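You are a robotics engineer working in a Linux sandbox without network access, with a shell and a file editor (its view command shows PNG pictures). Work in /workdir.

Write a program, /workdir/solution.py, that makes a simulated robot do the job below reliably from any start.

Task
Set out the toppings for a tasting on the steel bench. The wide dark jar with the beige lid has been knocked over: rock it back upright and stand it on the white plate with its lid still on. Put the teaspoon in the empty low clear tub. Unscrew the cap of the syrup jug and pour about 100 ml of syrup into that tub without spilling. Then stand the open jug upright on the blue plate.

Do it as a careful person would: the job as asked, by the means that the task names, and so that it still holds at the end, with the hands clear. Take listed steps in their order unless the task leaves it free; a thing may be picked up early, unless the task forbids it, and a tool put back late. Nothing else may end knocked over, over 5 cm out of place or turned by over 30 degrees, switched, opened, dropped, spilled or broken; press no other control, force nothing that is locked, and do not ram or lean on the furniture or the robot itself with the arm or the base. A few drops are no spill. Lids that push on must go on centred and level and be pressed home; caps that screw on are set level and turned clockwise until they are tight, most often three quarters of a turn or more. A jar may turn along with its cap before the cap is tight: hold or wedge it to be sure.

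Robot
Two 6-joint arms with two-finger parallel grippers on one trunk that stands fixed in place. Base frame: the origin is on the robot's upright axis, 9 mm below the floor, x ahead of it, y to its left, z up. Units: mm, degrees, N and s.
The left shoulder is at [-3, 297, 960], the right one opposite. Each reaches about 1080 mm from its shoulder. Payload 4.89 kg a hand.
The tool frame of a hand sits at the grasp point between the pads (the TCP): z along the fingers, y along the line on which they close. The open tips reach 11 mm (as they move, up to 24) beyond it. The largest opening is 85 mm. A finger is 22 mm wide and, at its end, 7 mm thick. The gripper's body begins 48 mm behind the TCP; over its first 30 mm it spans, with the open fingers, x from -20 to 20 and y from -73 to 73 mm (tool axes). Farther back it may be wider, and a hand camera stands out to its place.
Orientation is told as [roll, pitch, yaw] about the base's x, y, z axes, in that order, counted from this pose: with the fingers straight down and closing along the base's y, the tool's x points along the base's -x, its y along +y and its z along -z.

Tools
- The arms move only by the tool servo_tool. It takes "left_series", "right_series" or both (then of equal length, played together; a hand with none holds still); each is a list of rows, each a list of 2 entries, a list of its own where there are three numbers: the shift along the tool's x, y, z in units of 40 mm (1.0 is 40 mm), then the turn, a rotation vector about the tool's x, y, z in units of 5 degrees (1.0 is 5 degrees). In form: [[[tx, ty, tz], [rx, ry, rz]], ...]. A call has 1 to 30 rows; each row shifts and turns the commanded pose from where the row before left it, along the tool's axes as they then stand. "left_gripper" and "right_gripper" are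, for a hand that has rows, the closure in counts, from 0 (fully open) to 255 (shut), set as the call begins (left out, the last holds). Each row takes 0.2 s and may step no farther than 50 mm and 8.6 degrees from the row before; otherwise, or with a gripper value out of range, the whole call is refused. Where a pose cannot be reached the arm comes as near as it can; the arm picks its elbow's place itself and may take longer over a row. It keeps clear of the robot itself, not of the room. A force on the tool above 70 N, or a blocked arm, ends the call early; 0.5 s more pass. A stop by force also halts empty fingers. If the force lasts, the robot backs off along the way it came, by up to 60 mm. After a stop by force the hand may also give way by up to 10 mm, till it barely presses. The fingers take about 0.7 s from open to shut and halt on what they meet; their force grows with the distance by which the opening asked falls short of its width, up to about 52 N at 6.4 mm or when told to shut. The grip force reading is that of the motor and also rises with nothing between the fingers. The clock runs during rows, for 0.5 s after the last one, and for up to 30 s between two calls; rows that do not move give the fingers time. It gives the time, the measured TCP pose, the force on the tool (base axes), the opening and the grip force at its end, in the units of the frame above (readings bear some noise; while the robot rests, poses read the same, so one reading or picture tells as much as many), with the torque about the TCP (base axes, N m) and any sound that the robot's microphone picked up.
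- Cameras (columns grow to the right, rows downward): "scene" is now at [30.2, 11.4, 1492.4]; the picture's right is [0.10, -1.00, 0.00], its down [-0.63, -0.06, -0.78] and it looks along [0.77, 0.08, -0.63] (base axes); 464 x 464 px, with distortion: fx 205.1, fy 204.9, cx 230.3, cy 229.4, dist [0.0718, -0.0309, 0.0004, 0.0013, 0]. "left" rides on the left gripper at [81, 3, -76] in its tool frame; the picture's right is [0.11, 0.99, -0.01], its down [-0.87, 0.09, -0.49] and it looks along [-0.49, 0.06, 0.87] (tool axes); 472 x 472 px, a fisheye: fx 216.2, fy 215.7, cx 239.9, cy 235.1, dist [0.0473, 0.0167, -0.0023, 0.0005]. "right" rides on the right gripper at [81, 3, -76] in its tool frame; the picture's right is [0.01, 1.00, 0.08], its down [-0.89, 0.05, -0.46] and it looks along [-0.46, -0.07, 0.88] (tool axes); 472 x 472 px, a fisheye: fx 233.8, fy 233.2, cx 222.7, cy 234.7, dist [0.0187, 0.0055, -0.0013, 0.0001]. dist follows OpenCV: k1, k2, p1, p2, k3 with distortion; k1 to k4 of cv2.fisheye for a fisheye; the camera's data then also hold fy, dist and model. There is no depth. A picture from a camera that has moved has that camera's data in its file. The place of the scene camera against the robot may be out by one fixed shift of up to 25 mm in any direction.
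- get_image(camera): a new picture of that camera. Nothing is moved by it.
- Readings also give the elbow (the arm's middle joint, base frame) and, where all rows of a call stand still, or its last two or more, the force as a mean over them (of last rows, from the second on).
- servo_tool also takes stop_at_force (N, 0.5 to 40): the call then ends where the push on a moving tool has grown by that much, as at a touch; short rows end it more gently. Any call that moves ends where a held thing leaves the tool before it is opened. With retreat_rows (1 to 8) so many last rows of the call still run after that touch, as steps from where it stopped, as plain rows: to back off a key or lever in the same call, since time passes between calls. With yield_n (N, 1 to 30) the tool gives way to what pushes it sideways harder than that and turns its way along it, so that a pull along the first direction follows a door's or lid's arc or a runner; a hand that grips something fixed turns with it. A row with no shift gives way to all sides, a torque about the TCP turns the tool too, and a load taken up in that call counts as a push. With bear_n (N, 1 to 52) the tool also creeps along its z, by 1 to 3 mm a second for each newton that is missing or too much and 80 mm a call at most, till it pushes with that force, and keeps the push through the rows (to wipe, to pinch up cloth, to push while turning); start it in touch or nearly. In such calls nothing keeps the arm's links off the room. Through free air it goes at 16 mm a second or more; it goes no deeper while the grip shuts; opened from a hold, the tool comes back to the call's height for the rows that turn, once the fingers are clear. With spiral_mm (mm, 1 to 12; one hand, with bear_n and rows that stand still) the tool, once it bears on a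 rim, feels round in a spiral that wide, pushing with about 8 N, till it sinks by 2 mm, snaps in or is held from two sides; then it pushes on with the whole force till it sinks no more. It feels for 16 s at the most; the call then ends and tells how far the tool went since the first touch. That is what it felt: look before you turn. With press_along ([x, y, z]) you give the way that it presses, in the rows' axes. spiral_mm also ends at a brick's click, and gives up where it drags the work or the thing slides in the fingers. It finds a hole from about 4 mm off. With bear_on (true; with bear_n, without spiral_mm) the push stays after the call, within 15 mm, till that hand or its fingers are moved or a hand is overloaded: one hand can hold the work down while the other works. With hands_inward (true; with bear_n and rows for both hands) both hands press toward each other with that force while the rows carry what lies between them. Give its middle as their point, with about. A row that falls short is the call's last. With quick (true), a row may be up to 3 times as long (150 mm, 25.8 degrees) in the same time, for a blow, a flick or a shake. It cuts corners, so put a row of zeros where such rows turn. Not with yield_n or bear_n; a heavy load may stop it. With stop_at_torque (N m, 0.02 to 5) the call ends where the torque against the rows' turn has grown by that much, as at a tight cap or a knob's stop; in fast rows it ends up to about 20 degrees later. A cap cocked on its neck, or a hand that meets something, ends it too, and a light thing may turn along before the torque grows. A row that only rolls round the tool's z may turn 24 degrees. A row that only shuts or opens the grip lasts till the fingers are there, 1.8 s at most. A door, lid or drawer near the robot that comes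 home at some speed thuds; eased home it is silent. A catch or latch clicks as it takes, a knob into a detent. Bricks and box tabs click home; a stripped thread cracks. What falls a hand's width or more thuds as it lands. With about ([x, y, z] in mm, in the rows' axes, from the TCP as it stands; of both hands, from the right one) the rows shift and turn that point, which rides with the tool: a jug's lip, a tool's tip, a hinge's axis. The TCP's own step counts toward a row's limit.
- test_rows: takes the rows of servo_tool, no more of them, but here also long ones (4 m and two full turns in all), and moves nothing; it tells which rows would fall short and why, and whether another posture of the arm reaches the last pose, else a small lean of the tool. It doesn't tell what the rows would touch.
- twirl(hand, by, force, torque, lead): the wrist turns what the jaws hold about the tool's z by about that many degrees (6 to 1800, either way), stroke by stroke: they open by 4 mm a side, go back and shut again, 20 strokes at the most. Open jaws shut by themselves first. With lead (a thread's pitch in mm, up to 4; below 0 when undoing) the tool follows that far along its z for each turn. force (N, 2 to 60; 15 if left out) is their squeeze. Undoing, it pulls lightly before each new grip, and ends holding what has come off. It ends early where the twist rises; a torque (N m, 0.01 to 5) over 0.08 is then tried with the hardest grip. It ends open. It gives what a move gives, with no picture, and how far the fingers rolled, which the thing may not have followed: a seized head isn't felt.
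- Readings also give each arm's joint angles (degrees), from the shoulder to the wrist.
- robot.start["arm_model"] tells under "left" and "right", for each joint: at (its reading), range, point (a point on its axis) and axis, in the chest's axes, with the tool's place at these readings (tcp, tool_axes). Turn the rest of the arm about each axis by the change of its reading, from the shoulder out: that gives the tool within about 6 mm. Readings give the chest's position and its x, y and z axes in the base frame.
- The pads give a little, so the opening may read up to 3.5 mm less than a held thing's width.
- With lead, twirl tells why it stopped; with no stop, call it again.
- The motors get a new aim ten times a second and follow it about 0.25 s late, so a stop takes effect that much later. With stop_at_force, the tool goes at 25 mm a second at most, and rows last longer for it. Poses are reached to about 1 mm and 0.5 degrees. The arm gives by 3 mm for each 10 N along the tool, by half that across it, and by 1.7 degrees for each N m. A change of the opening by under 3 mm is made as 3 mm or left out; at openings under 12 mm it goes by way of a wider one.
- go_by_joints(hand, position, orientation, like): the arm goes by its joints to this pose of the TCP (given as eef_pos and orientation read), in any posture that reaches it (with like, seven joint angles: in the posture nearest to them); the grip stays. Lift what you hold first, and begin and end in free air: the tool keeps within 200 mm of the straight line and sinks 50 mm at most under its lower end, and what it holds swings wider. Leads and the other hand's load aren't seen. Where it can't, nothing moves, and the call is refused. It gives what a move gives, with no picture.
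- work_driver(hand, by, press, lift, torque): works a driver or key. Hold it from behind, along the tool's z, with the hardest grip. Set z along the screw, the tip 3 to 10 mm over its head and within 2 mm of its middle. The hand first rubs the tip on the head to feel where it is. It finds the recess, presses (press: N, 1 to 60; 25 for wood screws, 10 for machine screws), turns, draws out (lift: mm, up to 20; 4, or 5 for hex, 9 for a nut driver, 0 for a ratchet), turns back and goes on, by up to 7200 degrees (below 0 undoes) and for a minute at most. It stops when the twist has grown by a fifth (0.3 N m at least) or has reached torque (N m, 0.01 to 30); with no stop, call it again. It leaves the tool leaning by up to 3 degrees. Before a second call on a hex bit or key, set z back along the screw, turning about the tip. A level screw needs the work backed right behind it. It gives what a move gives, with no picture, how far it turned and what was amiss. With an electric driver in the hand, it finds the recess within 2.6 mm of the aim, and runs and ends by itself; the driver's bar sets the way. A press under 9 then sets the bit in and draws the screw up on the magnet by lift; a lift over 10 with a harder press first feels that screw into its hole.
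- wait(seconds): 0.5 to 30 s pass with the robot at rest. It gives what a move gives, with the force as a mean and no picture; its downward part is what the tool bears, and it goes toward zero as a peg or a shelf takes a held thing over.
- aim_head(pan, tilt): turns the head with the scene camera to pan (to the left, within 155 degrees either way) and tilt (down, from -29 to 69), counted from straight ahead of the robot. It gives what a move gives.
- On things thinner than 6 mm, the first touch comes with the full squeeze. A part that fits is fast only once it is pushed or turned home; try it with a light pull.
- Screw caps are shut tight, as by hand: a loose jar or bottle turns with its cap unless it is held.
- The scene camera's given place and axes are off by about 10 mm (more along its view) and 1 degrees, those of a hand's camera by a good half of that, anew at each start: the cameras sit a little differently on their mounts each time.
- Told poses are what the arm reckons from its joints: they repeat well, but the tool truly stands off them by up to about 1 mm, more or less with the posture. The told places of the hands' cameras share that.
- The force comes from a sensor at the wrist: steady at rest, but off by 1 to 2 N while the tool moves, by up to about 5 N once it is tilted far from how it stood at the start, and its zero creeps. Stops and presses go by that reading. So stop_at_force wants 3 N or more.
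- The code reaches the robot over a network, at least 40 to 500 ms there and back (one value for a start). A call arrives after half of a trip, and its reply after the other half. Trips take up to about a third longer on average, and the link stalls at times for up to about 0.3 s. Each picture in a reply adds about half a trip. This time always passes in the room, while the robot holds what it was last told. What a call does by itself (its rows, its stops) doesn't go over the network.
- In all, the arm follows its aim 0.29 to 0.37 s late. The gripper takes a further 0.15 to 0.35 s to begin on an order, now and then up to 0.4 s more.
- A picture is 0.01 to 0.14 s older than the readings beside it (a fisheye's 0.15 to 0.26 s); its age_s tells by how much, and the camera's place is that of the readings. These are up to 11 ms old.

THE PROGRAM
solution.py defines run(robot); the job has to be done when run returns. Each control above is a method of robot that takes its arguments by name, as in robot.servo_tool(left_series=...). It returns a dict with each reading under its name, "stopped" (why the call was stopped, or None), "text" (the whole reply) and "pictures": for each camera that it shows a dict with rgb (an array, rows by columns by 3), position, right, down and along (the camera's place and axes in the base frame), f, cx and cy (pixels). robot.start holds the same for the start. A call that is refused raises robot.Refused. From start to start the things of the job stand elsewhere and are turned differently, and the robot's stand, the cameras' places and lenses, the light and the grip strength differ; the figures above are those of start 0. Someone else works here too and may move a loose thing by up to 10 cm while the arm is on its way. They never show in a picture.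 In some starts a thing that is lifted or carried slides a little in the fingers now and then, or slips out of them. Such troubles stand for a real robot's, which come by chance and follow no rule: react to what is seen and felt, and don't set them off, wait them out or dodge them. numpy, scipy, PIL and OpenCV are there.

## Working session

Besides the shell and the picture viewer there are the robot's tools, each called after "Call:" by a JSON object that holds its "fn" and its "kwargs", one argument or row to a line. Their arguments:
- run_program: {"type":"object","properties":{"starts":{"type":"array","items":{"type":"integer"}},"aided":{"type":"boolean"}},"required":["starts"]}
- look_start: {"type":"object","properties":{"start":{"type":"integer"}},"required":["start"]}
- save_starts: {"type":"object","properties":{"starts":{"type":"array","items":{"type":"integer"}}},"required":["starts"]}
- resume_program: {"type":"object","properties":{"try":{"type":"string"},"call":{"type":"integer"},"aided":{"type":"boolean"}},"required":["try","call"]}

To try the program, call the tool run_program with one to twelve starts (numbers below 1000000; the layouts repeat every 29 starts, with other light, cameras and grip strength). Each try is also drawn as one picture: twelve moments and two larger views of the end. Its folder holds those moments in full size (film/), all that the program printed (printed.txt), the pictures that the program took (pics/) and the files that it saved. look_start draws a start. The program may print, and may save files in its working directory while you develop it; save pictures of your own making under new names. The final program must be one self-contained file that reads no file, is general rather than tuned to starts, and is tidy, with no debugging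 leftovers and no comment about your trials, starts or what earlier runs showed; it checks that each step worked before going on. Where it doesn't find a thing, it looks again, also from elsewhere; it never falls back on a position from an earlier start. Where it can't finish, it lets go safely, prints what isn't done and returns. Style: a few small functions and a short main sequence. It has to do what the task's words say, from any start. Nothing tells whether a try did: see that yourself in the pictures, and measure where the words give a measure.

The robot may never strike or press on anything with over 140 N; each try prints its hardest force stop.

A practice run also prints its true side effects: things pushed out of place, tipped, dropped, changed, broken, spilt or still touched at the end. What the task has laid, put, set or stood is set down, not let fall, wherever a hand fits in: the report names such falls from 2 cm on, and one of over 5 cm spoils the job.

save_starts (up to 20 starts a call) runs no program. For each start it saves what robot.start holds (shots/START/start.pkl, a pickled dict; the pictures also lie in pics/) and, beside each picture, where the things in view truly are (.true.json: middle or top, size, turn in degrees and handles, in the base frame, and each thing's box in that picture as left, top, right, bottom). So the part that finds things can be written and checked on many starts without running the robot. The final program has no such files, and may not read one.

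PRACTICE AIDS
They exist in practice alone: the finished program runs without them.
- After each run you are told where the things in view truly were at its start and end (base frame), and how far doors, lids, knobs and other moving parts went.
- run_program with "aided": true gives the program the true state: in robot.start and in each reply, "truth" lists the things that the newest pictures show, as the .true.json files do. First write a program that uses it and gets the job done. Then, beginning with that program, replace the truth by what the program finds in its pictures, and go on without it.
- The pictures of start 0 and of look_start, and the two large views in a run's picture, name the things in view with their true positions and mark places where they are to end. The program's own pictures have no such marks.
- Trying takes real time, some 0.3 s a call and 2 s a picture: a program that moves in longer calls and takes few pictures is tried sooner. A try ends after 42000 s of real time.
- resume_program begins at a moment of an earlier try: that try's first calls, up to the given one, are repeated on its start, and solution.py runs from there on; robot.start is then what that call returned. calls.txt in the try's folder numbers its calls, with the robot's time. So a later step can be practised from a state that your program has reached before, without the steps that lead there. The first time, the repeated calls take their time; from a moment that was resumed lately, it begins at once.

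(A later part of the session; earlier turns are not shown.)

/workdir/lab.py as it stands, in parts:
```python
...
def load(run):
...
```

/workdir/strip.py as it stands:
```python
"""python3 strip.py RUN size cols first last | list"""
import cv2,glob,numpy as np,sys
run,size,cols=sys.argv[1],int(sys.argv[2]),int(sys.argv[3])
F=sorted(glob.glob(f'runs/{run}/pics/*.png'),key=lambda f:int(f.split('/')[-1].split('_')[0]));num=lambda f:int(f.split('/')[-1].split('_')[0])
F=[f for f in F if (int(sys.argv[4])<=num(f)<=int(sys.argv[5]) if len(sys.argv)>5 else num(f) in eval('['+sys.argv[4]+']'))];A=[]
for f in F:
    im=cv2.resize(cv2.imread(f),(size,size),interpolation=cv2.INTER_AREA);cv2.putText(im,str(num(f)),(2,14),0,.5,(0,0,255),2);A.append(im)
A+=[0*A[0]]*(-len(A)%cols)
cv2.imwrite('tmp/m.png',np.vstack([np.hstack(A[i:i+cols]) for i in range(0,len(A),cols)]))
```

Call:
{"fn": "run_program", "kwargs": {
  "starts": [650,651,652,653,654,655,656,657,658,659,660,661]
}}

```text
start 650: the program ran to its end; ended at 668 s after 329 calls; force stops 0; side effects: none; picture: runs/075_start650/film.png
truly, at the start (base frame, mm): hazelnut spread jar middle [826.0, 178.0, 893.0], turned 72.0 degrees; side plate middle [825.0, 327.0, 857.0], turned 1.0 degrees; maple syrup jug middle [698.0, -120.0, 949.0], turned -135.0 degrees; portion tub middle [747.0, -425.0, 877.0], turned 167.0 degrees; side plate middle [1014.0, -201.0, 857.0], turned 113.0 degrees; teaspoon middle [909.0, -380.0, 854.0], turned -5.0 degrees; jug cap middle [701.0, -117.0, 1045.0], turned -120.0 degrees
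truly, at the end (base frame, mm): hazelnut spread jar middle [827.0, 326.0, 931.0], turned 125.0 degrees; side plate middle [825.0, 327.0, 857.0], turned 1.0 degrees; maple syrup jug middle [1014.0, -198.0, 956.0], turned 100.0 degrees; portion tub middle [747.0, -425.0, 877.0], turned 167.0 degrees; side plate middle [1014.0, -201.0, 857.0], turned 113.0 degrees; teaspoon middle [727.0, -430.0, 893.0], turned 9.0 degrees
truly, parts that move: sample drawer slides from 0 (shut) to 360 (open) mm: 0 at the start, 0 to 0 on the way, 0 at the end; shop scale tare button slides from 0 (shut) to 2 (open) mm: -0 at the start, -0 to -0 on the way, -0 at the end; sealer time dial turns from 0 (shut) to 180 (open) degrees: 0 at the start, 0 to 0 on the way, 0 at the end; sealer arm turns from 0 (shut) to 20 (open) degrees: -0 at the start, -0 to -0 on the way, -0 at the end; ticket drawer slides from 0 (shut) to 360 (open) mm: 0 at the start, 0 to 0 on the way, 0 at the end
Looking again, as the fingers missed.
Looking again, as the right arm stopped in row 5 (right hand): the held thing left the tool; the commanded pose is now the measured one.
The tasting is set out, with about 100 ml of syrup.

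start 651: the program ran to its end; ended at 648 s after 310 calls; force stops 0; side effects: none; picture: runs/075_start651/film.png
truly, at the start (base frame, mm): hazelnut spread jar middle [874.0, -213.0, 900.0], turned -134.0 degrees; side plate middle [949.0, 112.0, 865.0], turned 26.0 degrees; maple syrup jug middle [678.0, -343.0, 957.0], turned 106.0 degrees; portion tub middle [493.0, -482.0, 885.0], turned 159.0 degrees; side plate middle [843.0, -485.0, 865.0], turned 154.0 degrees; teaspoon middle [797.0, -686.0, 862.0], turned -42.0 degrees; jug cap middle [679.0, -347.0, 1053.0], turned 106.0 degrees
truly, at the end (base frame, mm): hazelnut spread jar middle [945.0, 112.0, 938.0], turned -98.0 degrees; side plate middle [949.0, 112.0, 865.0], turned 26.0 degrees; maple syrup jug middle [841.0, -485.0, 963.0], turned 132.0 degrees; portion tub middle [494.0, -482.0, 885.0], turned 159.0 degrees; side plate middle [843.0, -485.0, 865.0], turned 154.0 degrees; teaspoon middle [479.0, -469.0, 900.0], turned -42.0 degrees
truly, parts that move: sealer arm turns from 0 (shut) to 20 (open) degrees: -0 at the start, -0 to -0 on the way, -0 at the end; sealer time dial turns from 0 (shut) to 180 (open) degrees: 0 at the start, 0 to 0 on the way, 0 at the end; sample drawer slides from 0 (shut) to 360 (open) mm: 0 at the start, 0 to 0 on the way, 0 at the end; shop scale tare button slides from 0 (shut) to 2 (open) mm: -0 at the start, -0 to -0 on the way, -0 at the end; ticket drawer slides from 0 (shut) to 360 (open) mm: 0 at the start, 0 to 0 on the way, 0 at the end
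The tasting is set out, with about 97 ml of syrup.

start 652: the simulator could not run this start; take another

start 653: the program ran to its end; ended at 567 s after 294 calls; force stops 0; side effects: none; picture: runs/075_start653/film.png
truly, at the start (base frame, mm): hazelnut spread jar middle [897.0, 220.0, 903.0], turned 93.0 degrees; side plate middle [852.0, 377.0, 866.0], turned 140.0 degrees; maple syrup jug middle [738.0, -68.0, 959.0], turned -87.0 degrees; portion tub middle [727.0, -280.0, 887.0], turned -41.0 degrees; side plate middle [1018.0, -38.0, 866.0], turned -48.0 degrees; teaspoon middle [898.0, -323.0, 864.0], turned 145.0 degrees; jug cap middle [738.0, -64.0, 1055.0], turned -52.0 degrees
truly, at the end (base frame, mm): hazelnut spread jar middle [851.0, 376.0, 940.0], turned 126.0 degrees; side plate middle [852.0, 377.0, 866.0], turned 140.0 degrees; maple syrup jug middle [1011.0, -115.0, 965.0], turned 162.0 degrees; portion tub middle [726.0, -280.0, 887.0], turned -41.0 degrees; side plate middle [1013.0, -119.0, 866.0], turned -48.0 degrees; teaspoon middle [743.0, -291.0, 902.0], turned 143.0 degrees
truly, parts that move: sample drawer slides from 0 (shut) to 360 (open) mm: 0 at the start, 0 to 0 on the way, 0 at the end; shop scale tare button slides from 0 (shut) to 2 (open) mm: -0 at the start, -0 to -0 on the way, -0 at the end; sealer time dial turns from 0 (shut) to 180 (open) degrees: 0 at the start, 0 to 0 on the way, 0 at the end; sealer arm turns from 0 (shut) to 20 (open) degrees: -0 at the start, -0 to -0 on the way, -0 at the end; ticket drawer slides from 0 (shut) to 360 (open) mm: 0 at the start, 0 to 0 on the way, 0 at the end
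The tasting is set out, with about 101 ml of syrup.

start 654: the program ran to its end; ended at 518 s after 293 calls; force stops 0; side effects: none; picture: runs/075_start654/film.png
truly, at the start (base frame, mm): hazelnut spread jar middle [664.0, -498.0, 901.0], turned 40.0 degrees; side plate middle [798.0, -441.0, 865.0], turned -131.0 degrees; maple syrup jug middle [406.0, -661.0, 958.0], turned -102.0 degrees; portion tub middle [253.0, -738.0, 885.0], turned 65.0 degrees; side plate middle [593.0, -877.0, 865.0], turned 144.0 degrees; teaspoon middle [246.0, -1034.0, 862.0], turned -83.0 degrees; jug cap middle [406.0, -657.0, 1053.0], turned -102.0 degrees; jar lid middle [618.0, -445.0, 901.0], turned 40.0 degrees
truly, at the end (base frame, mm): hazelnut spread jar middle [803.0, -443.0, 939.0], turned -30.0 degrees; side plate middle [803.0, -438.0, 865.0], turned -131.0 degrees; maple syrup jug middle [600.0, -931.0, 964.0], turned -140.0 degrees; portion tub middle [253.0, -739.0, 885.0], turned 65.0 degrees; side plate middle [602.0, -927.0, 865.0], turned 144.0 degrees; teaspoon middle [251.0, -719.0, 901.0], turned -84.0 degrees
truly, parts that move: sample drawer slides from 0 (shut) to 360 (open) mm: 0 at the start, 0 to 0 on the way, 0 at the end; shop scale tare button slides from 0 (shut) to 2 (open) mm: -0 at the start, -0 to -0 on the way, -0 at the end; sealer time dial turns from 0 (shut) to 180 (open) degrees: 0 at the start, 0 to 0 on the way, 0 at the end; sealer arm turns from 0 (shut) to 20 (open) degrees: -0 at the start, -0 to -0 on the way, -0 at the end; ticket drawer slides from 0 (shut) to 360 (open) mm: 0 at the start, 0 to 0 on the way, 0 at the end
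The tasting is set out, with about 103 ml of syrup.

start 655: the program ran to its end; ended at 643 s after 313 calls; force stops 0; side effects: none; picture: runs/075_start655/film.png
truly, at the start (base frame, mm): hazelnut spread jar middle [854.0, 201.0, 904.0], turned 94.0 degrees; side plate middle [762.0, 558.0, 868.0], turned 29.0 degrees; maple syrup jug middle [749.0, 82.0, 961.0], turned 48.0 degrees; portion tub middle [702.0, -171.0, 888.0], turned -162.0 degrees; side plate middle [1050.0, -154.0, 868.0], turned 161.0 degrees; teaspoon middle [884.0, -577.0, 865.0], turned 172.0 degrees; jug cap middle [746.0, 80.0, 1056.0], turned 48.0 degrees
truly, at the end (base frame, mm): hazelnut spread jar middle [764.0, 552.0, 942.0], turned 158.0 degrees; side plate middle [762.0, 558.0, 868.0], turned 29.0 degrees; maple syrup jug middle [1048.0, -159.0, 967.0], turned -118.0 degrees; portion tub middle [702.0, -171.0, 888.0], turned -163.0 degrees; side plate middle [1050.0, -154.0, 868.0], turned 161.0 degrees; teaspoon middle [724.0, -169.0, 904.0], turned -158.0 degrees
truly, parts that move: shop scale tare button slides from 0 (shut) to 2 (open) mm: -0 at the start, -0 to -0 on the way, -0 at the end; sample drawer slides from 0 (shut) to 360 (open) mm: 0 at the start, 0 to 0 on the way, 0 at the end; ticket drawer slides from 0 (shut) to 360 (open) mm: 0 at the start, 0 to 0 on the way, 0 at the end; sealer time dial turns from 0 (shut) to 180 (open) degrees: 0 at the start, 0 to 0 on the way, 0 at the end; sealer arm turns from 0 (shut) to 20 (open) degrees: -0 at the start, -0 to -0 on the way, -0 at the end; print key slides from 0 (shut) to 2 (open) mm: -0 at the start, -0 to -0 on the way, -0 at the end; sweets key slides from 0 (shut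) to 2 (open) mm: -0 at the start, -0 to -0 on the way, -0 at the end; pastry key slides from 0 (shut) to 2 (open) mm: -0 at the start, -0 to -0 on the way, -0 at the end
Looking again, as the left arm stopped in row 6 (left hand): the held thing left the tool; the commanded pose is now the measured one.
The tasting is set out, with about 101 ml of syrup.

start 656: the program ran to its end; ended at 719 s after 318 calls; force stops 0; side effects: none; picture: runs/075_start656/film.png
truly, at the start (base frame, mm): hazelnut spread jar middle [813.0, 133.0, 893.0], turned -105.0 degrees; side plate middle [778.0, 472.0, 857.0], turned 72.0 degrees; maple syrup jug middle [742.0, 51.0, 949.0], turned -116.0 degrees; portion tub middle [738.0, -548.0, 877.0], turned -175.0 degrees; side plate middle [1012.0, -179.0, 857.0], turned 33.0 degrees; teaspoon middle [874.0, -526.0, 854.0], turned 110.0 degrees; jug cap middle [744.0, 55.0, 1045.0], turned -116.0 degrees; jar lid middle [745.0, 151.0, 893.0], turned -105.0 degrees
truly, at the end (base frame, mm): hazelnut spread jar middle [776.0, 476.0, 930.0], turned -112.0 degrees; side plate middle [778.0, 472.0, 857.0], turned 72.0 degrees; maple syrup jug middle [1014.0, -173.0, 955.0], turned 89.0 degrees; portion tub middle [738.0, -548.0, 877.0], turned -175.0 degrees; side plate middle [1012.0, -179.0, 857.0], turned 33.0 degrees; teaspoon middle [746.0, -569.0, 893.0], turned 107.0 degrees
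truly, parts that move: sample drawer slides from 0 (shut) to 360 (open) mm: 0 at the start, 0 to 0 on the way, 0 at the end; shop scale tare button slides from 0 (shut) to 2 (open) mm: -0 at the start, -0 to -0 on the way, -0 at the end; ticket drawer slides from 0 (shut) to 360 (open) mm: 0 at the start, 0 to 0 on the way, 0 at the end; sealer time dial turns from 0 (shut) to 180 (open) degrees: 0 at the start, 0 to 0 on the way, 0 at the end; sealer arm turns from 0 (shut) to 20 (open) degrees: -0 at the start, -0 to -0 on the way, -0 at the end; print key slides from 0 (shut) to 2 (open) mm: -0 at the start, -0 to -0 on the way, -0 at the end; sweets key slides from 0 (shut) to 2 (open) mm: -0 at the start, -0 to -0 on the way, -0 at the end
Looking again, as the jug was in the way.
The tasting is set out, with about 97 ml of syrup.

start 657: the program ran to its end; ended at 640 s after 306 calls; force stops 0; side effects: none; picture: runs/075_start657/film.png
truly, at the start (base frame, mm): hazelnut spread jar middle [745.0, -409.0, 895.0], turned 43.0 degrees; side plate middle [937.0, -172.0, 860.0], turned 32.0 degrees; maple syrup jug middle [615.0, -421.0, 952.0], turned -94.0 degrees; portion tub middle [272.0, -854.0, 880.0], turned -70.0 degrees; side plate middle [714.0, -776.0, 860.0], turned 135.0 degrees; teaspoon middle [416.0, -892.0, 857.0], turned 42.0 degrees; jug cap middle [616.0, -417.0, 1049.0], turned -25.0 degrees
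truly, at the end (base frame, mm): hazelnut spread jar middle [930.0, -173.0, 934.0], turned -82.0 degrees; side plate middle [937.0, -172.0, 860.0], turned 32.0 degrees; maple syrup jug middle [717.0, -773.0, 959.0], turned 55.0 degrees; portion tub middle [274.0, -852.0, 880.0], turned -70.0 degrees; side plate middle [714.0, -776.0, 860.0], turned 135.0 degrees; teaspoon middle [259.0, -866.0, 896.0], turned 41.0 degrees; jug cap middle [408.0, -683.0, 860.0], turned 63.0 degrees
truly, parts that move: sample drawer slides from 0 (shut) to 360 (open) mm: 0 at the start, 0 to 0 on the way, 0 at the end; ticket drawer slides from 0 (shut) to 360 (open) mm: 0 at the start, 0 to 0 on the way, 0 at the end; shop scale tare button slides from 0 (shut) to 2 (open) mm: -0 at the start, -0 to -0 on the way, -0 at the end; sealer time dial turns from 0 (shut) to 180 (open) degrees: 0 at the start, 0 to 0 on the way, 0 at the end; sealer arm turns from 0 (shut) to 20 (open) degrees: -0 at the start, -0 to -0 on the way, -0 at the end; print key slides from 0 (shut) to 2 (open) mm: -0 at the start, -0 to -0 on the way, -0 at the end
Looking again, as the jug was in the way.
The tasting is set out, with about 95 ml of syrup.

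start 658: the program ran to its end; ended at 615 s after 280 calls; force stops 0; side effects: none; picture: runs/075_start658/film.png
truly, at the start (base frame, mm): hazelnut spread jar middle [874.0, 154.0, 889.0], turned -95.0 degrees; side plate middle [767.0, 353.0, 853.0], turned -100.0 degrees; maple syrup jug middle [759.0, 19.0, 946.0], turned -55.0 degrees; portion tub middle [786.0, -309.0, 874.0], turned 136.0 degrees; side plate middle [1017.0, -41.0, 853.0], turned -133.0 degrees; teaspoon middle [724.0, -458.0, 850.0], turned -30.0 degrees
truly, at the end (base frame, mm): hazelnut spread jar middle [770.0, 350.0, 927.0], turned 41.0 degrees; side plate middle [768.0, 353.0, 853.0], turned -100.0 degrees; maple syrup jug middle [1013.0, -41.0, 952.0], turned 132.0 degrees; portion tub middle [786.0, -309.0, 874.0], turned 136.0 degrees; side plate middle [1017.0, -42.0, 853.0], turned -133.0 degrees; teaspoon middle [767.0, -316.0, 889.0], turned 13.0 degrees
truly, parts that move: sample drawer slides from 0 (shut) to 360 (open) mm: 0 at the start, 0 to 0 on the way, 0 at the end; sealer arm turns from 0 (shut) to 20 (open) degrees: -0 at the start, -0 to -0 on the way, -0 at the end; sealer time dial turns from 0 (shut) to 180 (open) degrees: 0 at the start, 0 to 0 on the way, 0 at the end; shop scale tare button slides from 0 (shut) to 2 (open) mm: -0 at the start, -0 to -0 on the way, -0 at the end; ticket drawer slides from 0 (shut) to 360 (open) mm: 0 at the start, 0 to 0 on the way, 0 at the end
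The tasting is set out, with about 95 ml of syrup.

start 659: the simulator could not run this start; take another

start 660: the program ran to its end; ended at 581 s after 294 calls; force stops 0; side effects: none; picture: runs/075_start660/film.png
truly, at the start (base frame, mm): hazelnut spread jar middle [834.0, 260.0, 900.0], turned -84.0 degrees; side plate middle [702.0, 436.0, 864.0], turned -178.0 degrees; maple syrup jug middle [892.0, -170.0, 957.0], turned -173.0 degrees; portion tub middle [851.0, -403.0, 885.0], turned 169.0 degrees; side plate middle [987.0, 75.0, 864.0], turned 14.0 degrees; teaspoon middle [914.0, -273.0, 861.0], turned 170.0 degrees
truly, at the end (base frame, mm): hazelnut spread jar middle [706.0, 438.0, 938.0], turned 90.0 degrees; side plate middle [702.0, 436.0, 864.0], turned -178.0 degrees; maple syrup jug middle [985.0, 81.0, 963.0], turned 122.0 degrees; portion tub middle [850.0, -403.0, 885.0], turned 169.0 degrees; side plate middle [988.0, 74.0, 864.0], turned 14.0 degrees; teaspoon middle [870.0, -409.0, 900.0], turned -179.0 degrees; mini oven door middle [23.0, -720.0, 1018.0], turned to -0.0 degrees (shut 0.0, open 88.0); jar lid middle [706.0, 438.0, 1008.0], turned 90.0 degrees
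truly, parts that move: mini oven door turns from 0 (shut) to 88 (open) degrees: -0 at the start, -0 to -0 on the way, -0 at the end; sealer time dial turns from 0 (shut) to 180 (open) degrees: 0 at the start, 0 to 0 on the way, 0 at the end; sample drawer slides from 0 (shut) to 360 (open) mm: 0 at the start, 0 to 0 on the way, 0 at the end; sealer arm turns from 0 (shut) to 20 (open) degrees: -0 at the start, -0 to -0 on the way, -0 at the end; shop scale tare button slides from 0 (shut) to 2 (open) mm: -0 at the start, -0 to -0 on the way, -0 at the end; ticket drawer slides from 0 (shut) to 360 (open) mm: 0 at the start, 0 to 0 on the way, 0 at the end
The tasting is set out, with about 95 ml of syrup.

start 661: the program ran to its end; ended at 725 s after 334 calls; force stops 0; side effects: none; picture: runs/075_start661/film.png
truly, at the start (base frame, mm): hazelnut spread jar middle [884.0, 134.0, 902.0], turned 78.0 degrees; side plate middle [736.0, 483.0, 866.0], turned 15.0 degrees; maple syrup jug middle [754.0, -46.0, 959.0], turned 95.0 degrees; portion tub middle [687.0, -248.0, 887.0], turned 117.0 degrees; side plate middle [1034.0, -129.0, 866.0], turned 36.0 degrees; teaspoon middle [913.0, -544.0, 863.0], turned -106.0 degrees
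truly, at the end (base frame, mm): hazelnut spread jar middle [735.0, 480.0, 940.0], turned 141.0 degrees; side plate middle [736.0, 483.0, 866.0], turned 15.0 degrees; maple syrup jug middle [1029.0, -133.0, 965.0], turned -139.0 degrees; portion tub middle [683.0, -249.0, 887.0], turned 116.0 degrees; side plate middle [1034.0, -129.0, 866.0], turned 36.0 degrees; teaspoon middle [685.0, -229.0, 902.0], turned -107.0 degrees
truly, parts that move: sample drawer slides from 0 (shut) to 360 (open) mm: 0 at the start, 0 to 0 on the way, 0 at the end; sealer arm turns from 0 (shut) to 20 (open) degrees: -0 at the start, -0 to -0 on the way, -0 at the end; sealer time dial turns from 0 (shut) to 180 (open) degrees: 0 at the start, 0 to 0 on the way, 0 at the end; shop scale tare button slides from 0 (shut) to 2 (open) mm: -0 at the start, -0 to -0 on the way, -0 at the end; ticket drawer slides from 0 (shut) to 360 (open) mm: 0 at the start, 0 to 0 on the way, 0 at the end
Looking again, as the right arm stopped in row 8 (right hand): the force on the tool changed by as much as was asked; the commanded pose now lies on the row's line, as far along as the tool got.
Looking again, as the right arm stopped in row 8 (right hand): the force on the tool changed by as much as was asked; the commanded pose now lies on the row's line, as far along as the tool got.
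The tasting is set out, with about 97 ml of syrup.
```

```bash
cd /workdir; cat tmp/ends.py; cat > tmp/ends2.py <<'EOF'
import cv2,glob,numpy as np,sys,json
A=[]
for r in sorted(glob.glob(f'runs/{sys.argv[1]}_start*')):
    f=glob.glob(r+'/film/11_*.png')
    if not f: continue
    film=cv2.imread(r+'/film.png')
    scene=cv2.resize(cv2.imread(f[0])[110:290,130:450],(533,300),interpolation=cv2.INTER_CUBIC)
    C=[l.split() for l in open(r+'/calls.txt')]
    F=sorted([p for p in glob.glob(r+'/pics/*.png') if '/000_' not in p],key=lambda p:int(p.split('/')[-1].split('_')[0]))
    P=[np.array(json.load(open(p[:-3]+'json'))['position']) for p in F]
    k=max(i for i in range(3,len(F)) if all(np.linalg.norm(P[i-j]-P[i-j-1])<12 for j in range(3)))
    im=np.hstack([scene,cv2.resize(cv2.imread(F[k])[0:260,106:366],(300,300))]);cv2.putText(im,r[-3:],(4,20),0,.7,(0,0,255),2);A.append(im)
A+=[0*A[0]]*(len(A)%2)
cv2.imwrite('tmp/m.png',np.vstack([np.hstack(A[i:i+2]) for i in range(0,len(A),2)]))
EOF
python3 tmp/ends2.py 075
```

```text
import glob,cv2,json,numpy as np,sys
exec(open('solution.py').read())
tubs={601:(777,-395,874),602:(851,-403,885),603:(687,-248,887),604:(382,-666,886),605:(726,-222,888),606:(812,-208,886),607:(807,-365,882),608:(857,-310,886),609:(716,-272,889),610:(741,-433,886),611:(679,-362,877)}
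A=[];B=[]
for s,c in tubs.items():
    d=f'runs/064_start{s}'
    im=cv2.imread(glob.glob(d+'/film/11_*')[0])[170:300,90:390];im=cv2.resize(im,None,fx=1.75,fy=1.75,interpolation=cv2.INTER_CUBIC)
    cv2.putText(im,str(s),(4,20),0,.7,(0,0,255),2);A.append(im)
    at=np.array(c,float)-[0,0,30.5];last=None
    for f in sorted(glob.glob(d+'/pics/*.json'),key=lambda f:int(f.split('/')[-1].split('_')[0])):
        p=json.load(open(f))
        if p.get('model')!='fisheye': continue
        if np.linalg.norm(np.array(p['position'])-at)<260 and apart(p['position'],at)<110: last=f,p
    f,p=last;p['rgb']=cv2.imread(f[:-4]+'png')[...,::-1];p['position']=np.array(p['position'])
    v=View(p,(np.zeros(3),np.eye(3)),np.zeros(3));u,w=v.pixels((at+30*UP)[None]);im=cv2.getRectSubPix(np.ascontiguousarray(p['rgb'][...,::-1]),(190,190),(float(u[0]),float(w[0])))
    im=cv2.resize(im,None,fx=2,fy=2,interpolation=cv2.INTER_CUBIC);cv2.putText(im,str(s),(4,20),0,.7,(0,0,255),2);B.append(im)
A.append(0*A[0]);B.append(0*B[0])
cv2.imwrite('tmp/ends.png',np.vstack([np.hstack(A[i:i+3]) for i in range(0,12,3)]))
cv2.imwrite('tmp/tubs.png',np.vstack([np.hstack(B[i:i+4]) for i in range(0,12,4)]))
```

View /workdir/tmp/m.png

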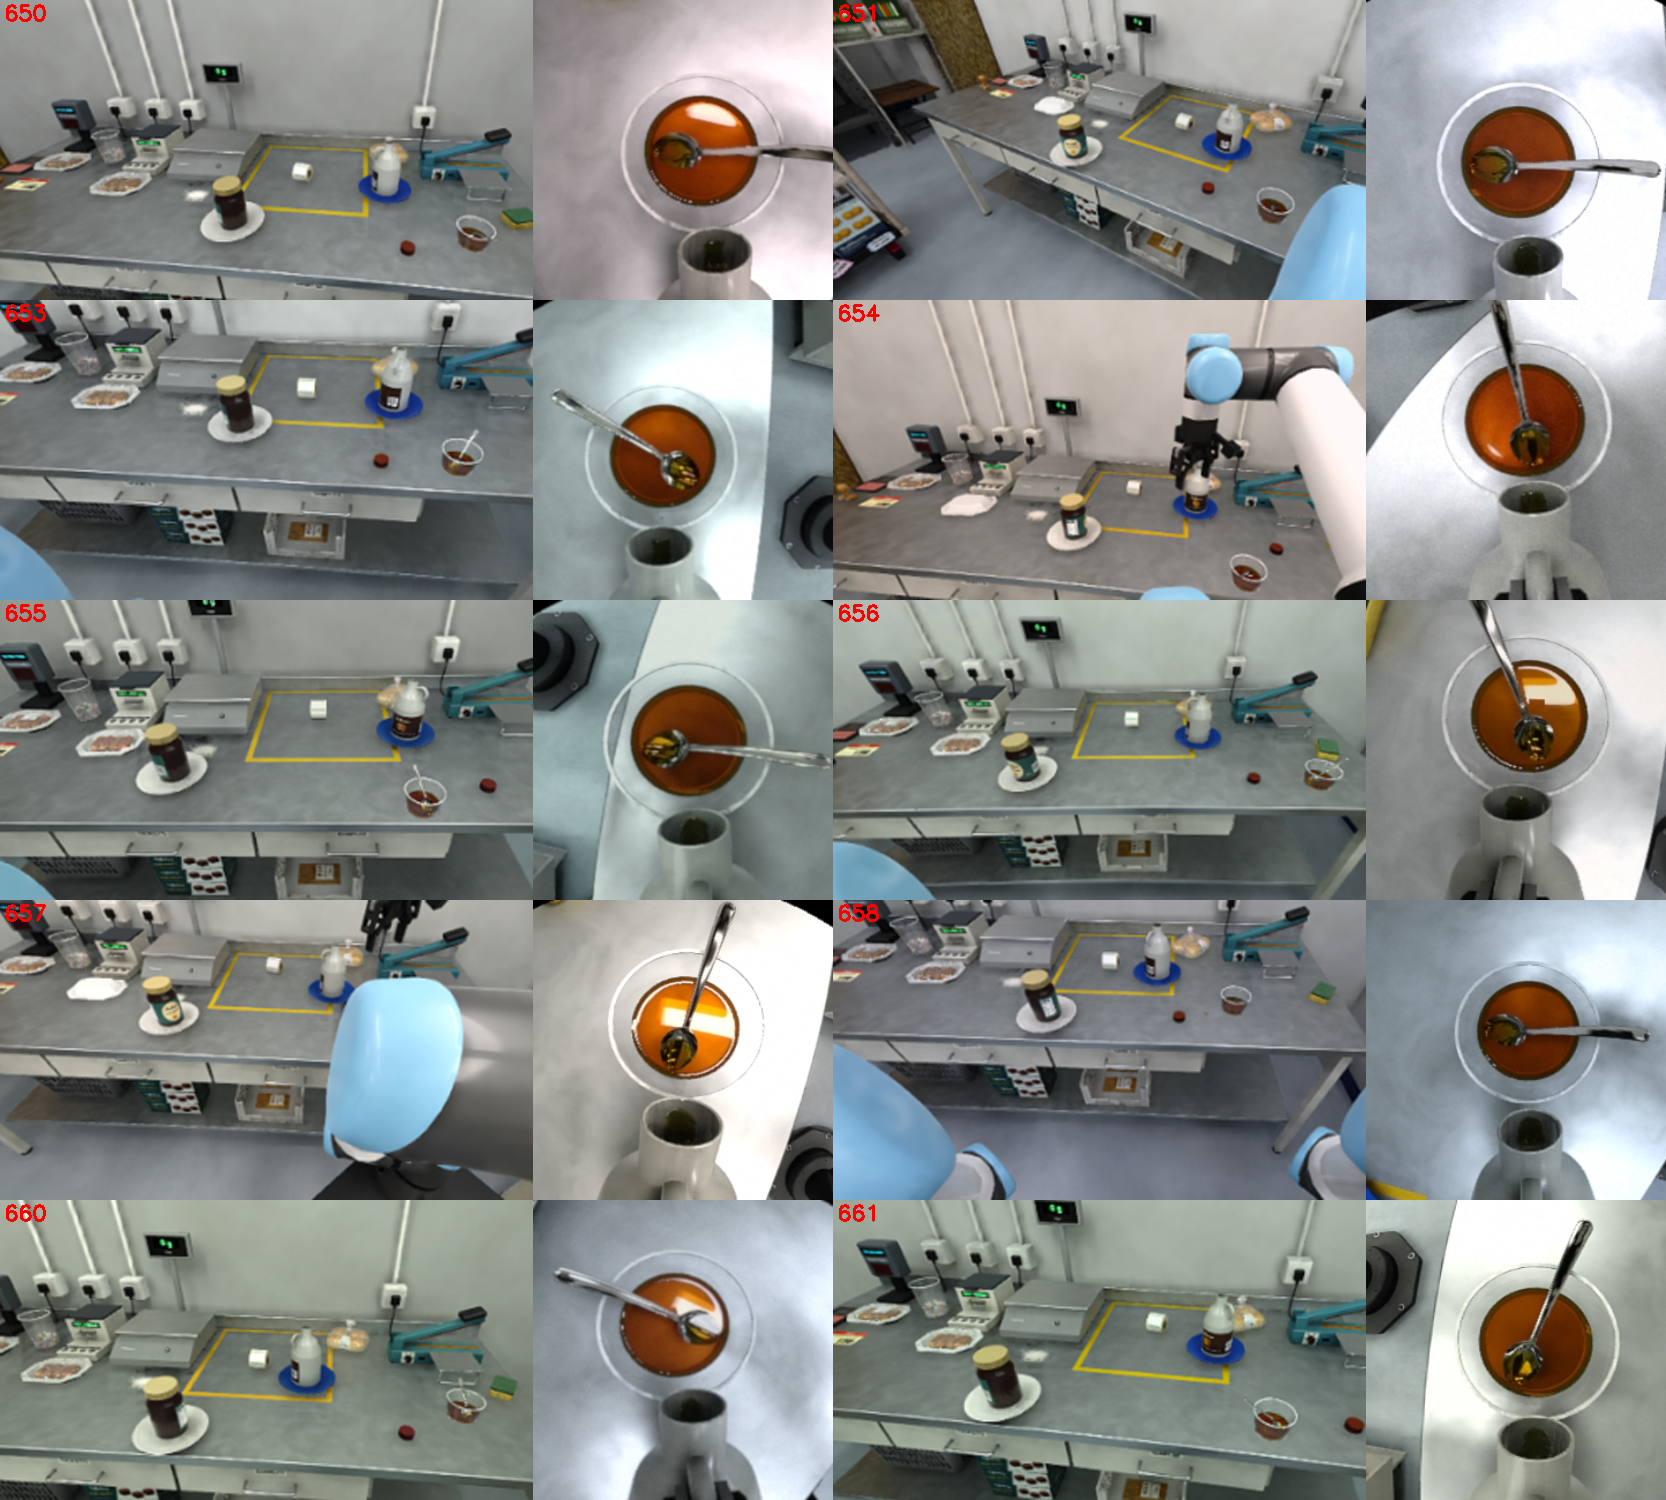

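```bash
cd /workdir && python3 strip.py 075_start661 200 8 110 260; cp tmp/m.png tmp/a.png; python3 - <<'EOF'
import cv2,glob,numpy as np
R=[]
for s in (653,654):
    F=sorted(glob.glob(f'/workdir/runs/075_start{s}/film/*.png'));A=[]
    for f in F:
        im=cv2.resize(cv2.imread(f)[170:290,300:440],(266,228),interpolation=cv2.INTER_CUBIC);cv2.putText(im,f'{s} '+f.split('_')[-1][:-4],(2,14),0,.5,(0,0,255),2);A.append(im)
    R+=[np.hstack(A[:6]),np.hstack(A[6:])]
cv2.imwrite('/workdir/tmp/b.png',np.vstack(R))
EOF
```

```text
(no output)
```

View /workdir/tmp/a.png

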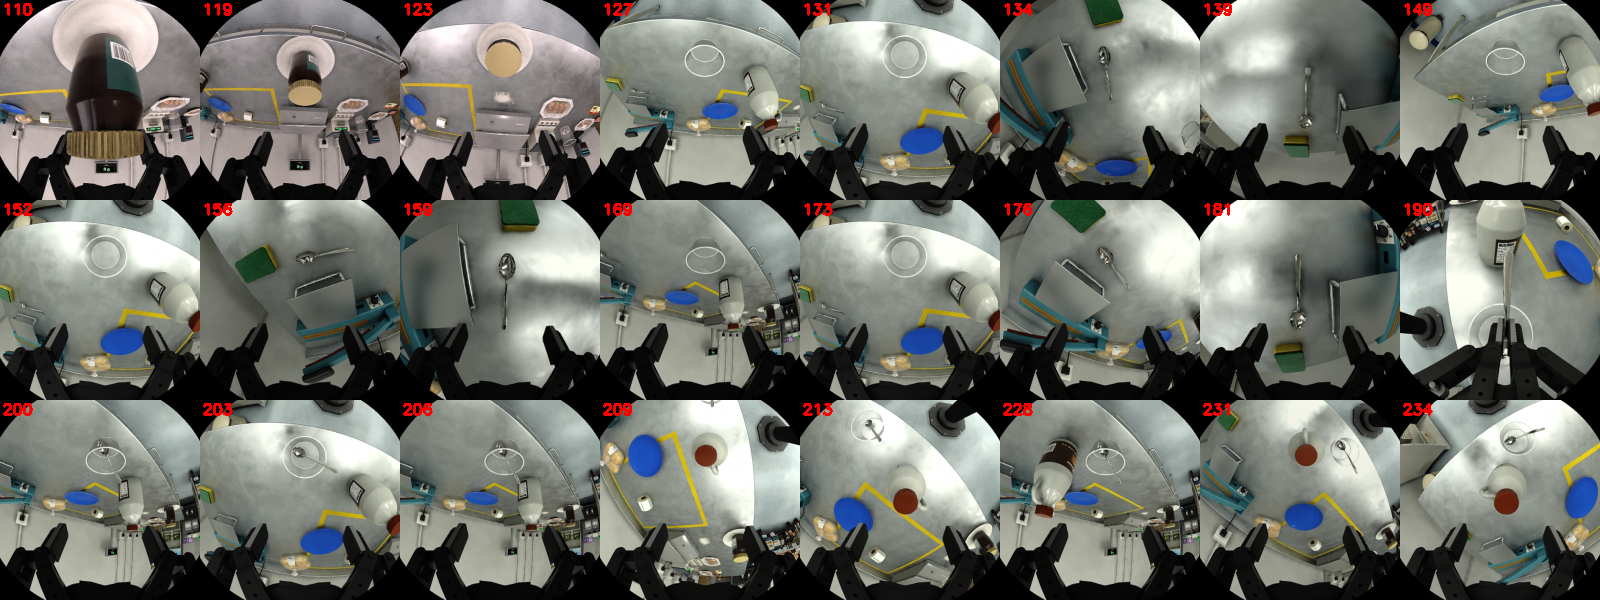

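View /workdir/tmp/b.png

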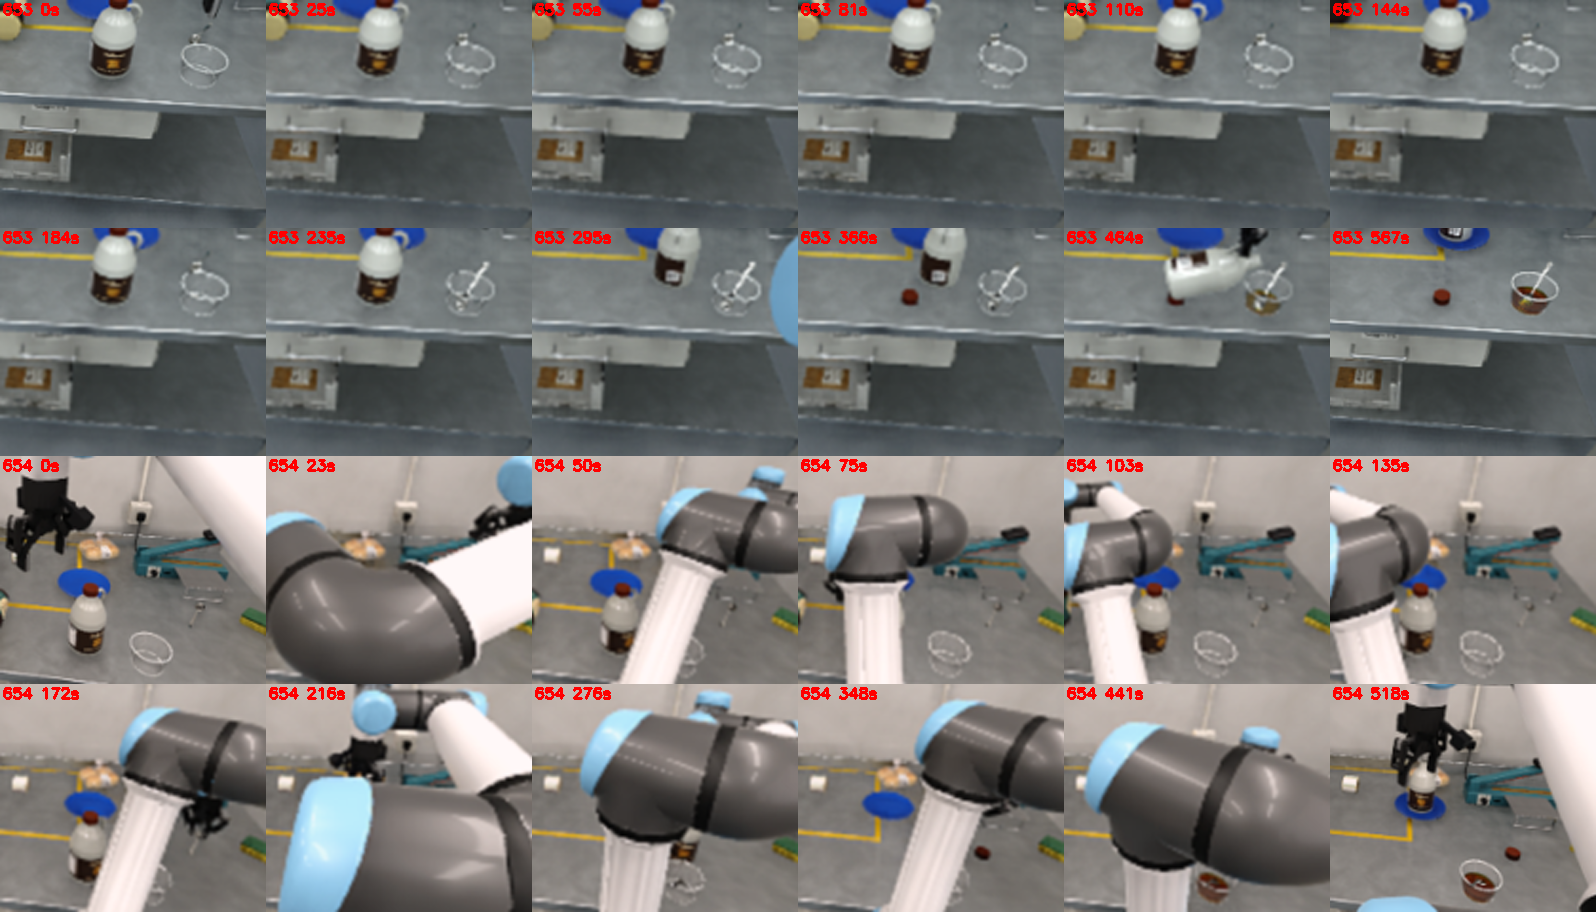

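```bash
cd /workdir && grep -l "Looking again, as the .* changed by as much" runs/*/log.txt runs/*/printed.txt 2>/dev/null | while read f; do echo $f $(grep -c "Looking again, as the .* changed by as much" $f) $(grep -o "Looking again, as the [a-z]* arm stopped in row [0-9]* ([a-z]* hand): the force" $f | grep -o "row [0-9]*" | tr '\n' ' '); done; python3 strip.py 075_start650 160 10 60 330; cp tmp/m.png tmp/a.png; python3 strip.py 075_start655 160 10 60 190; python3 -c "
import cv2,numpy as np
cv2.imwrite('tmp/m.png',np.vstack([cv2.imread('tmp/a.png'),cv2.imread('tmp/m.png')]))"
```

```text
runs/040_start6/log.txt 1 row 6
runs/043_start123/log.txt 1 row 5
runs/044_start2/log.txt 8 row 8 row 8 row 8 row 8 row 8 row 8 row 8 row 8
runs/045_start1/log.txt 1 row 6
runs/045_start12/log.txt 5 row 6 row 6 row 6 row 6 row 7
runs/045_start19/log.txt 3 row 8 row 8 row 8
runs/046_start1/log.txt 1 row 4
runs/048_start197/log.txt 1 row 8
runs/040_start6/printed.txt 1 row 6
runs/043_start123/printed.txt 1 row 5
runs/044_start2/printed.txt 8 row 8 row 8 row 8 row 8 row 8 row 8 row 8 row 8
runs/075_start661/printed.txt 2 row 8 row 8
```

View /workdir/tmp/m.png

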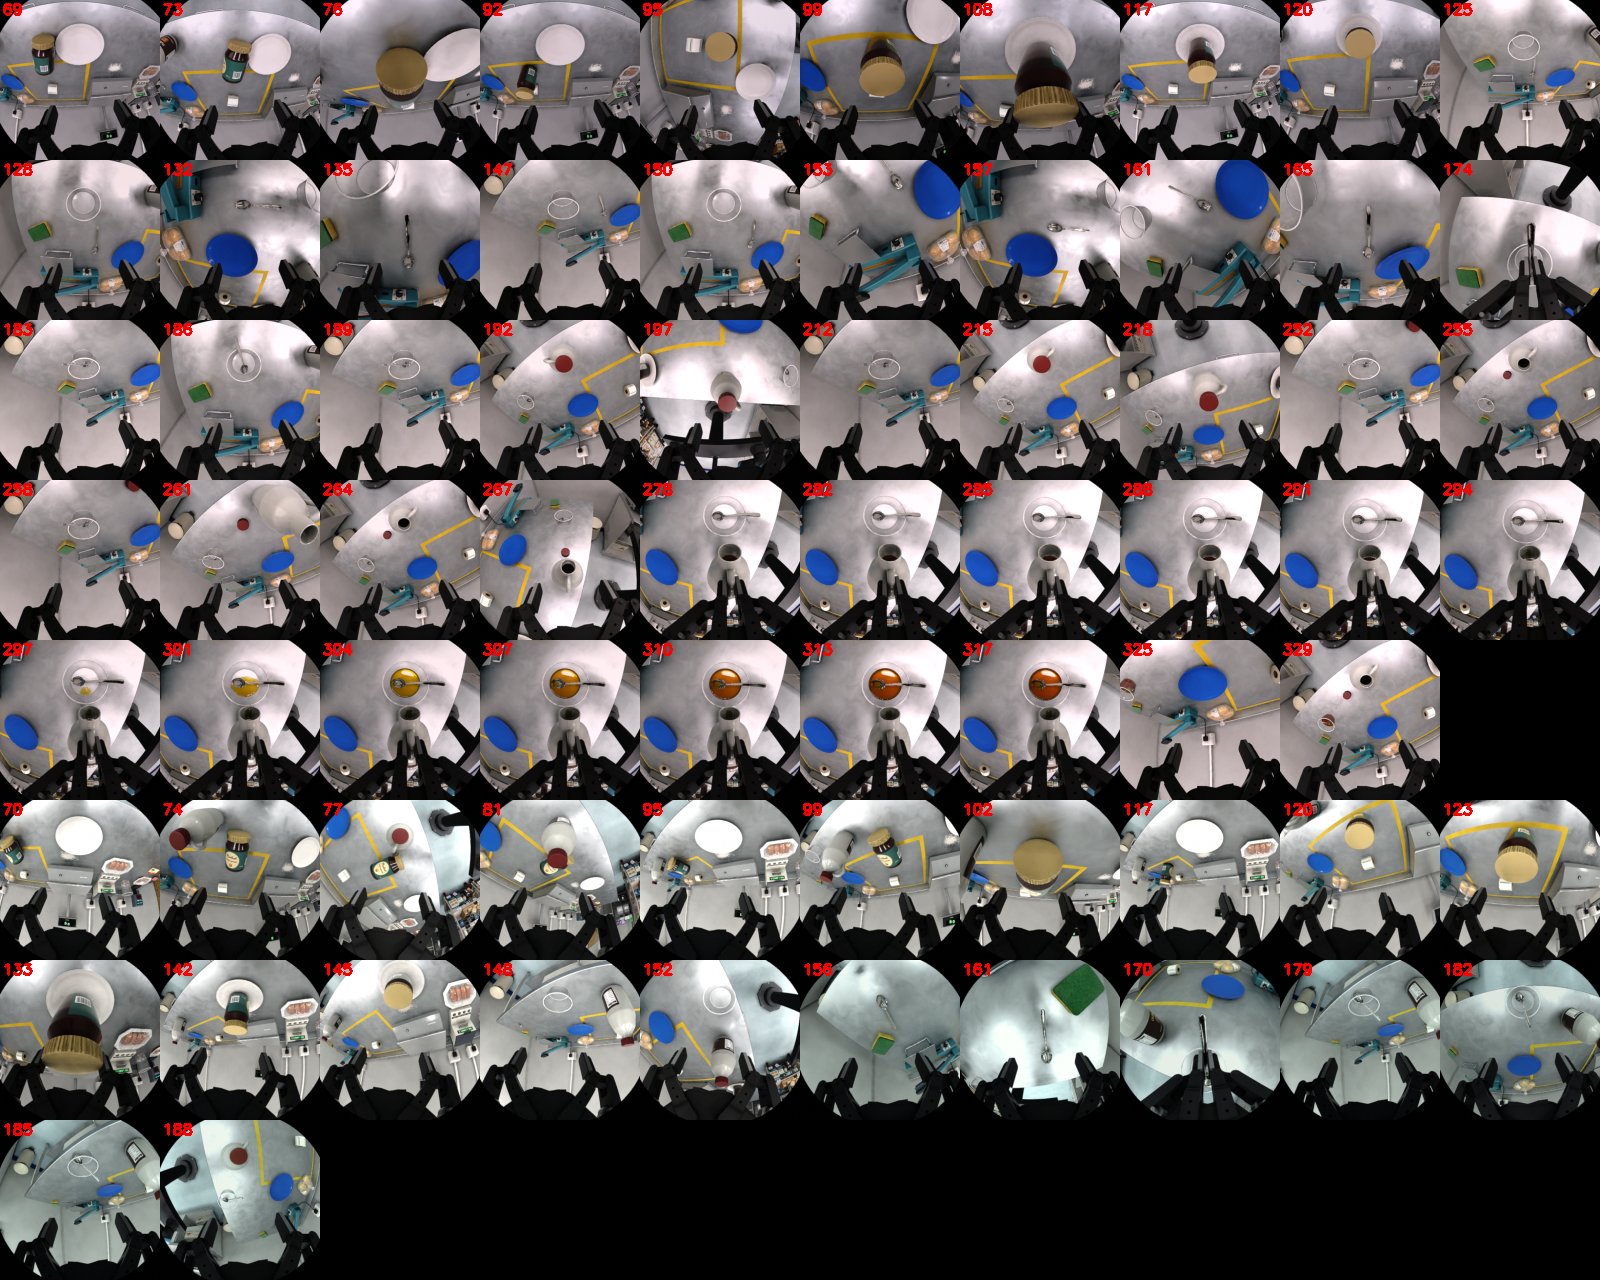

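```bash
cd /workdir && cmp solution.py tmp/final_075.py && echo same
```

```text
same
```

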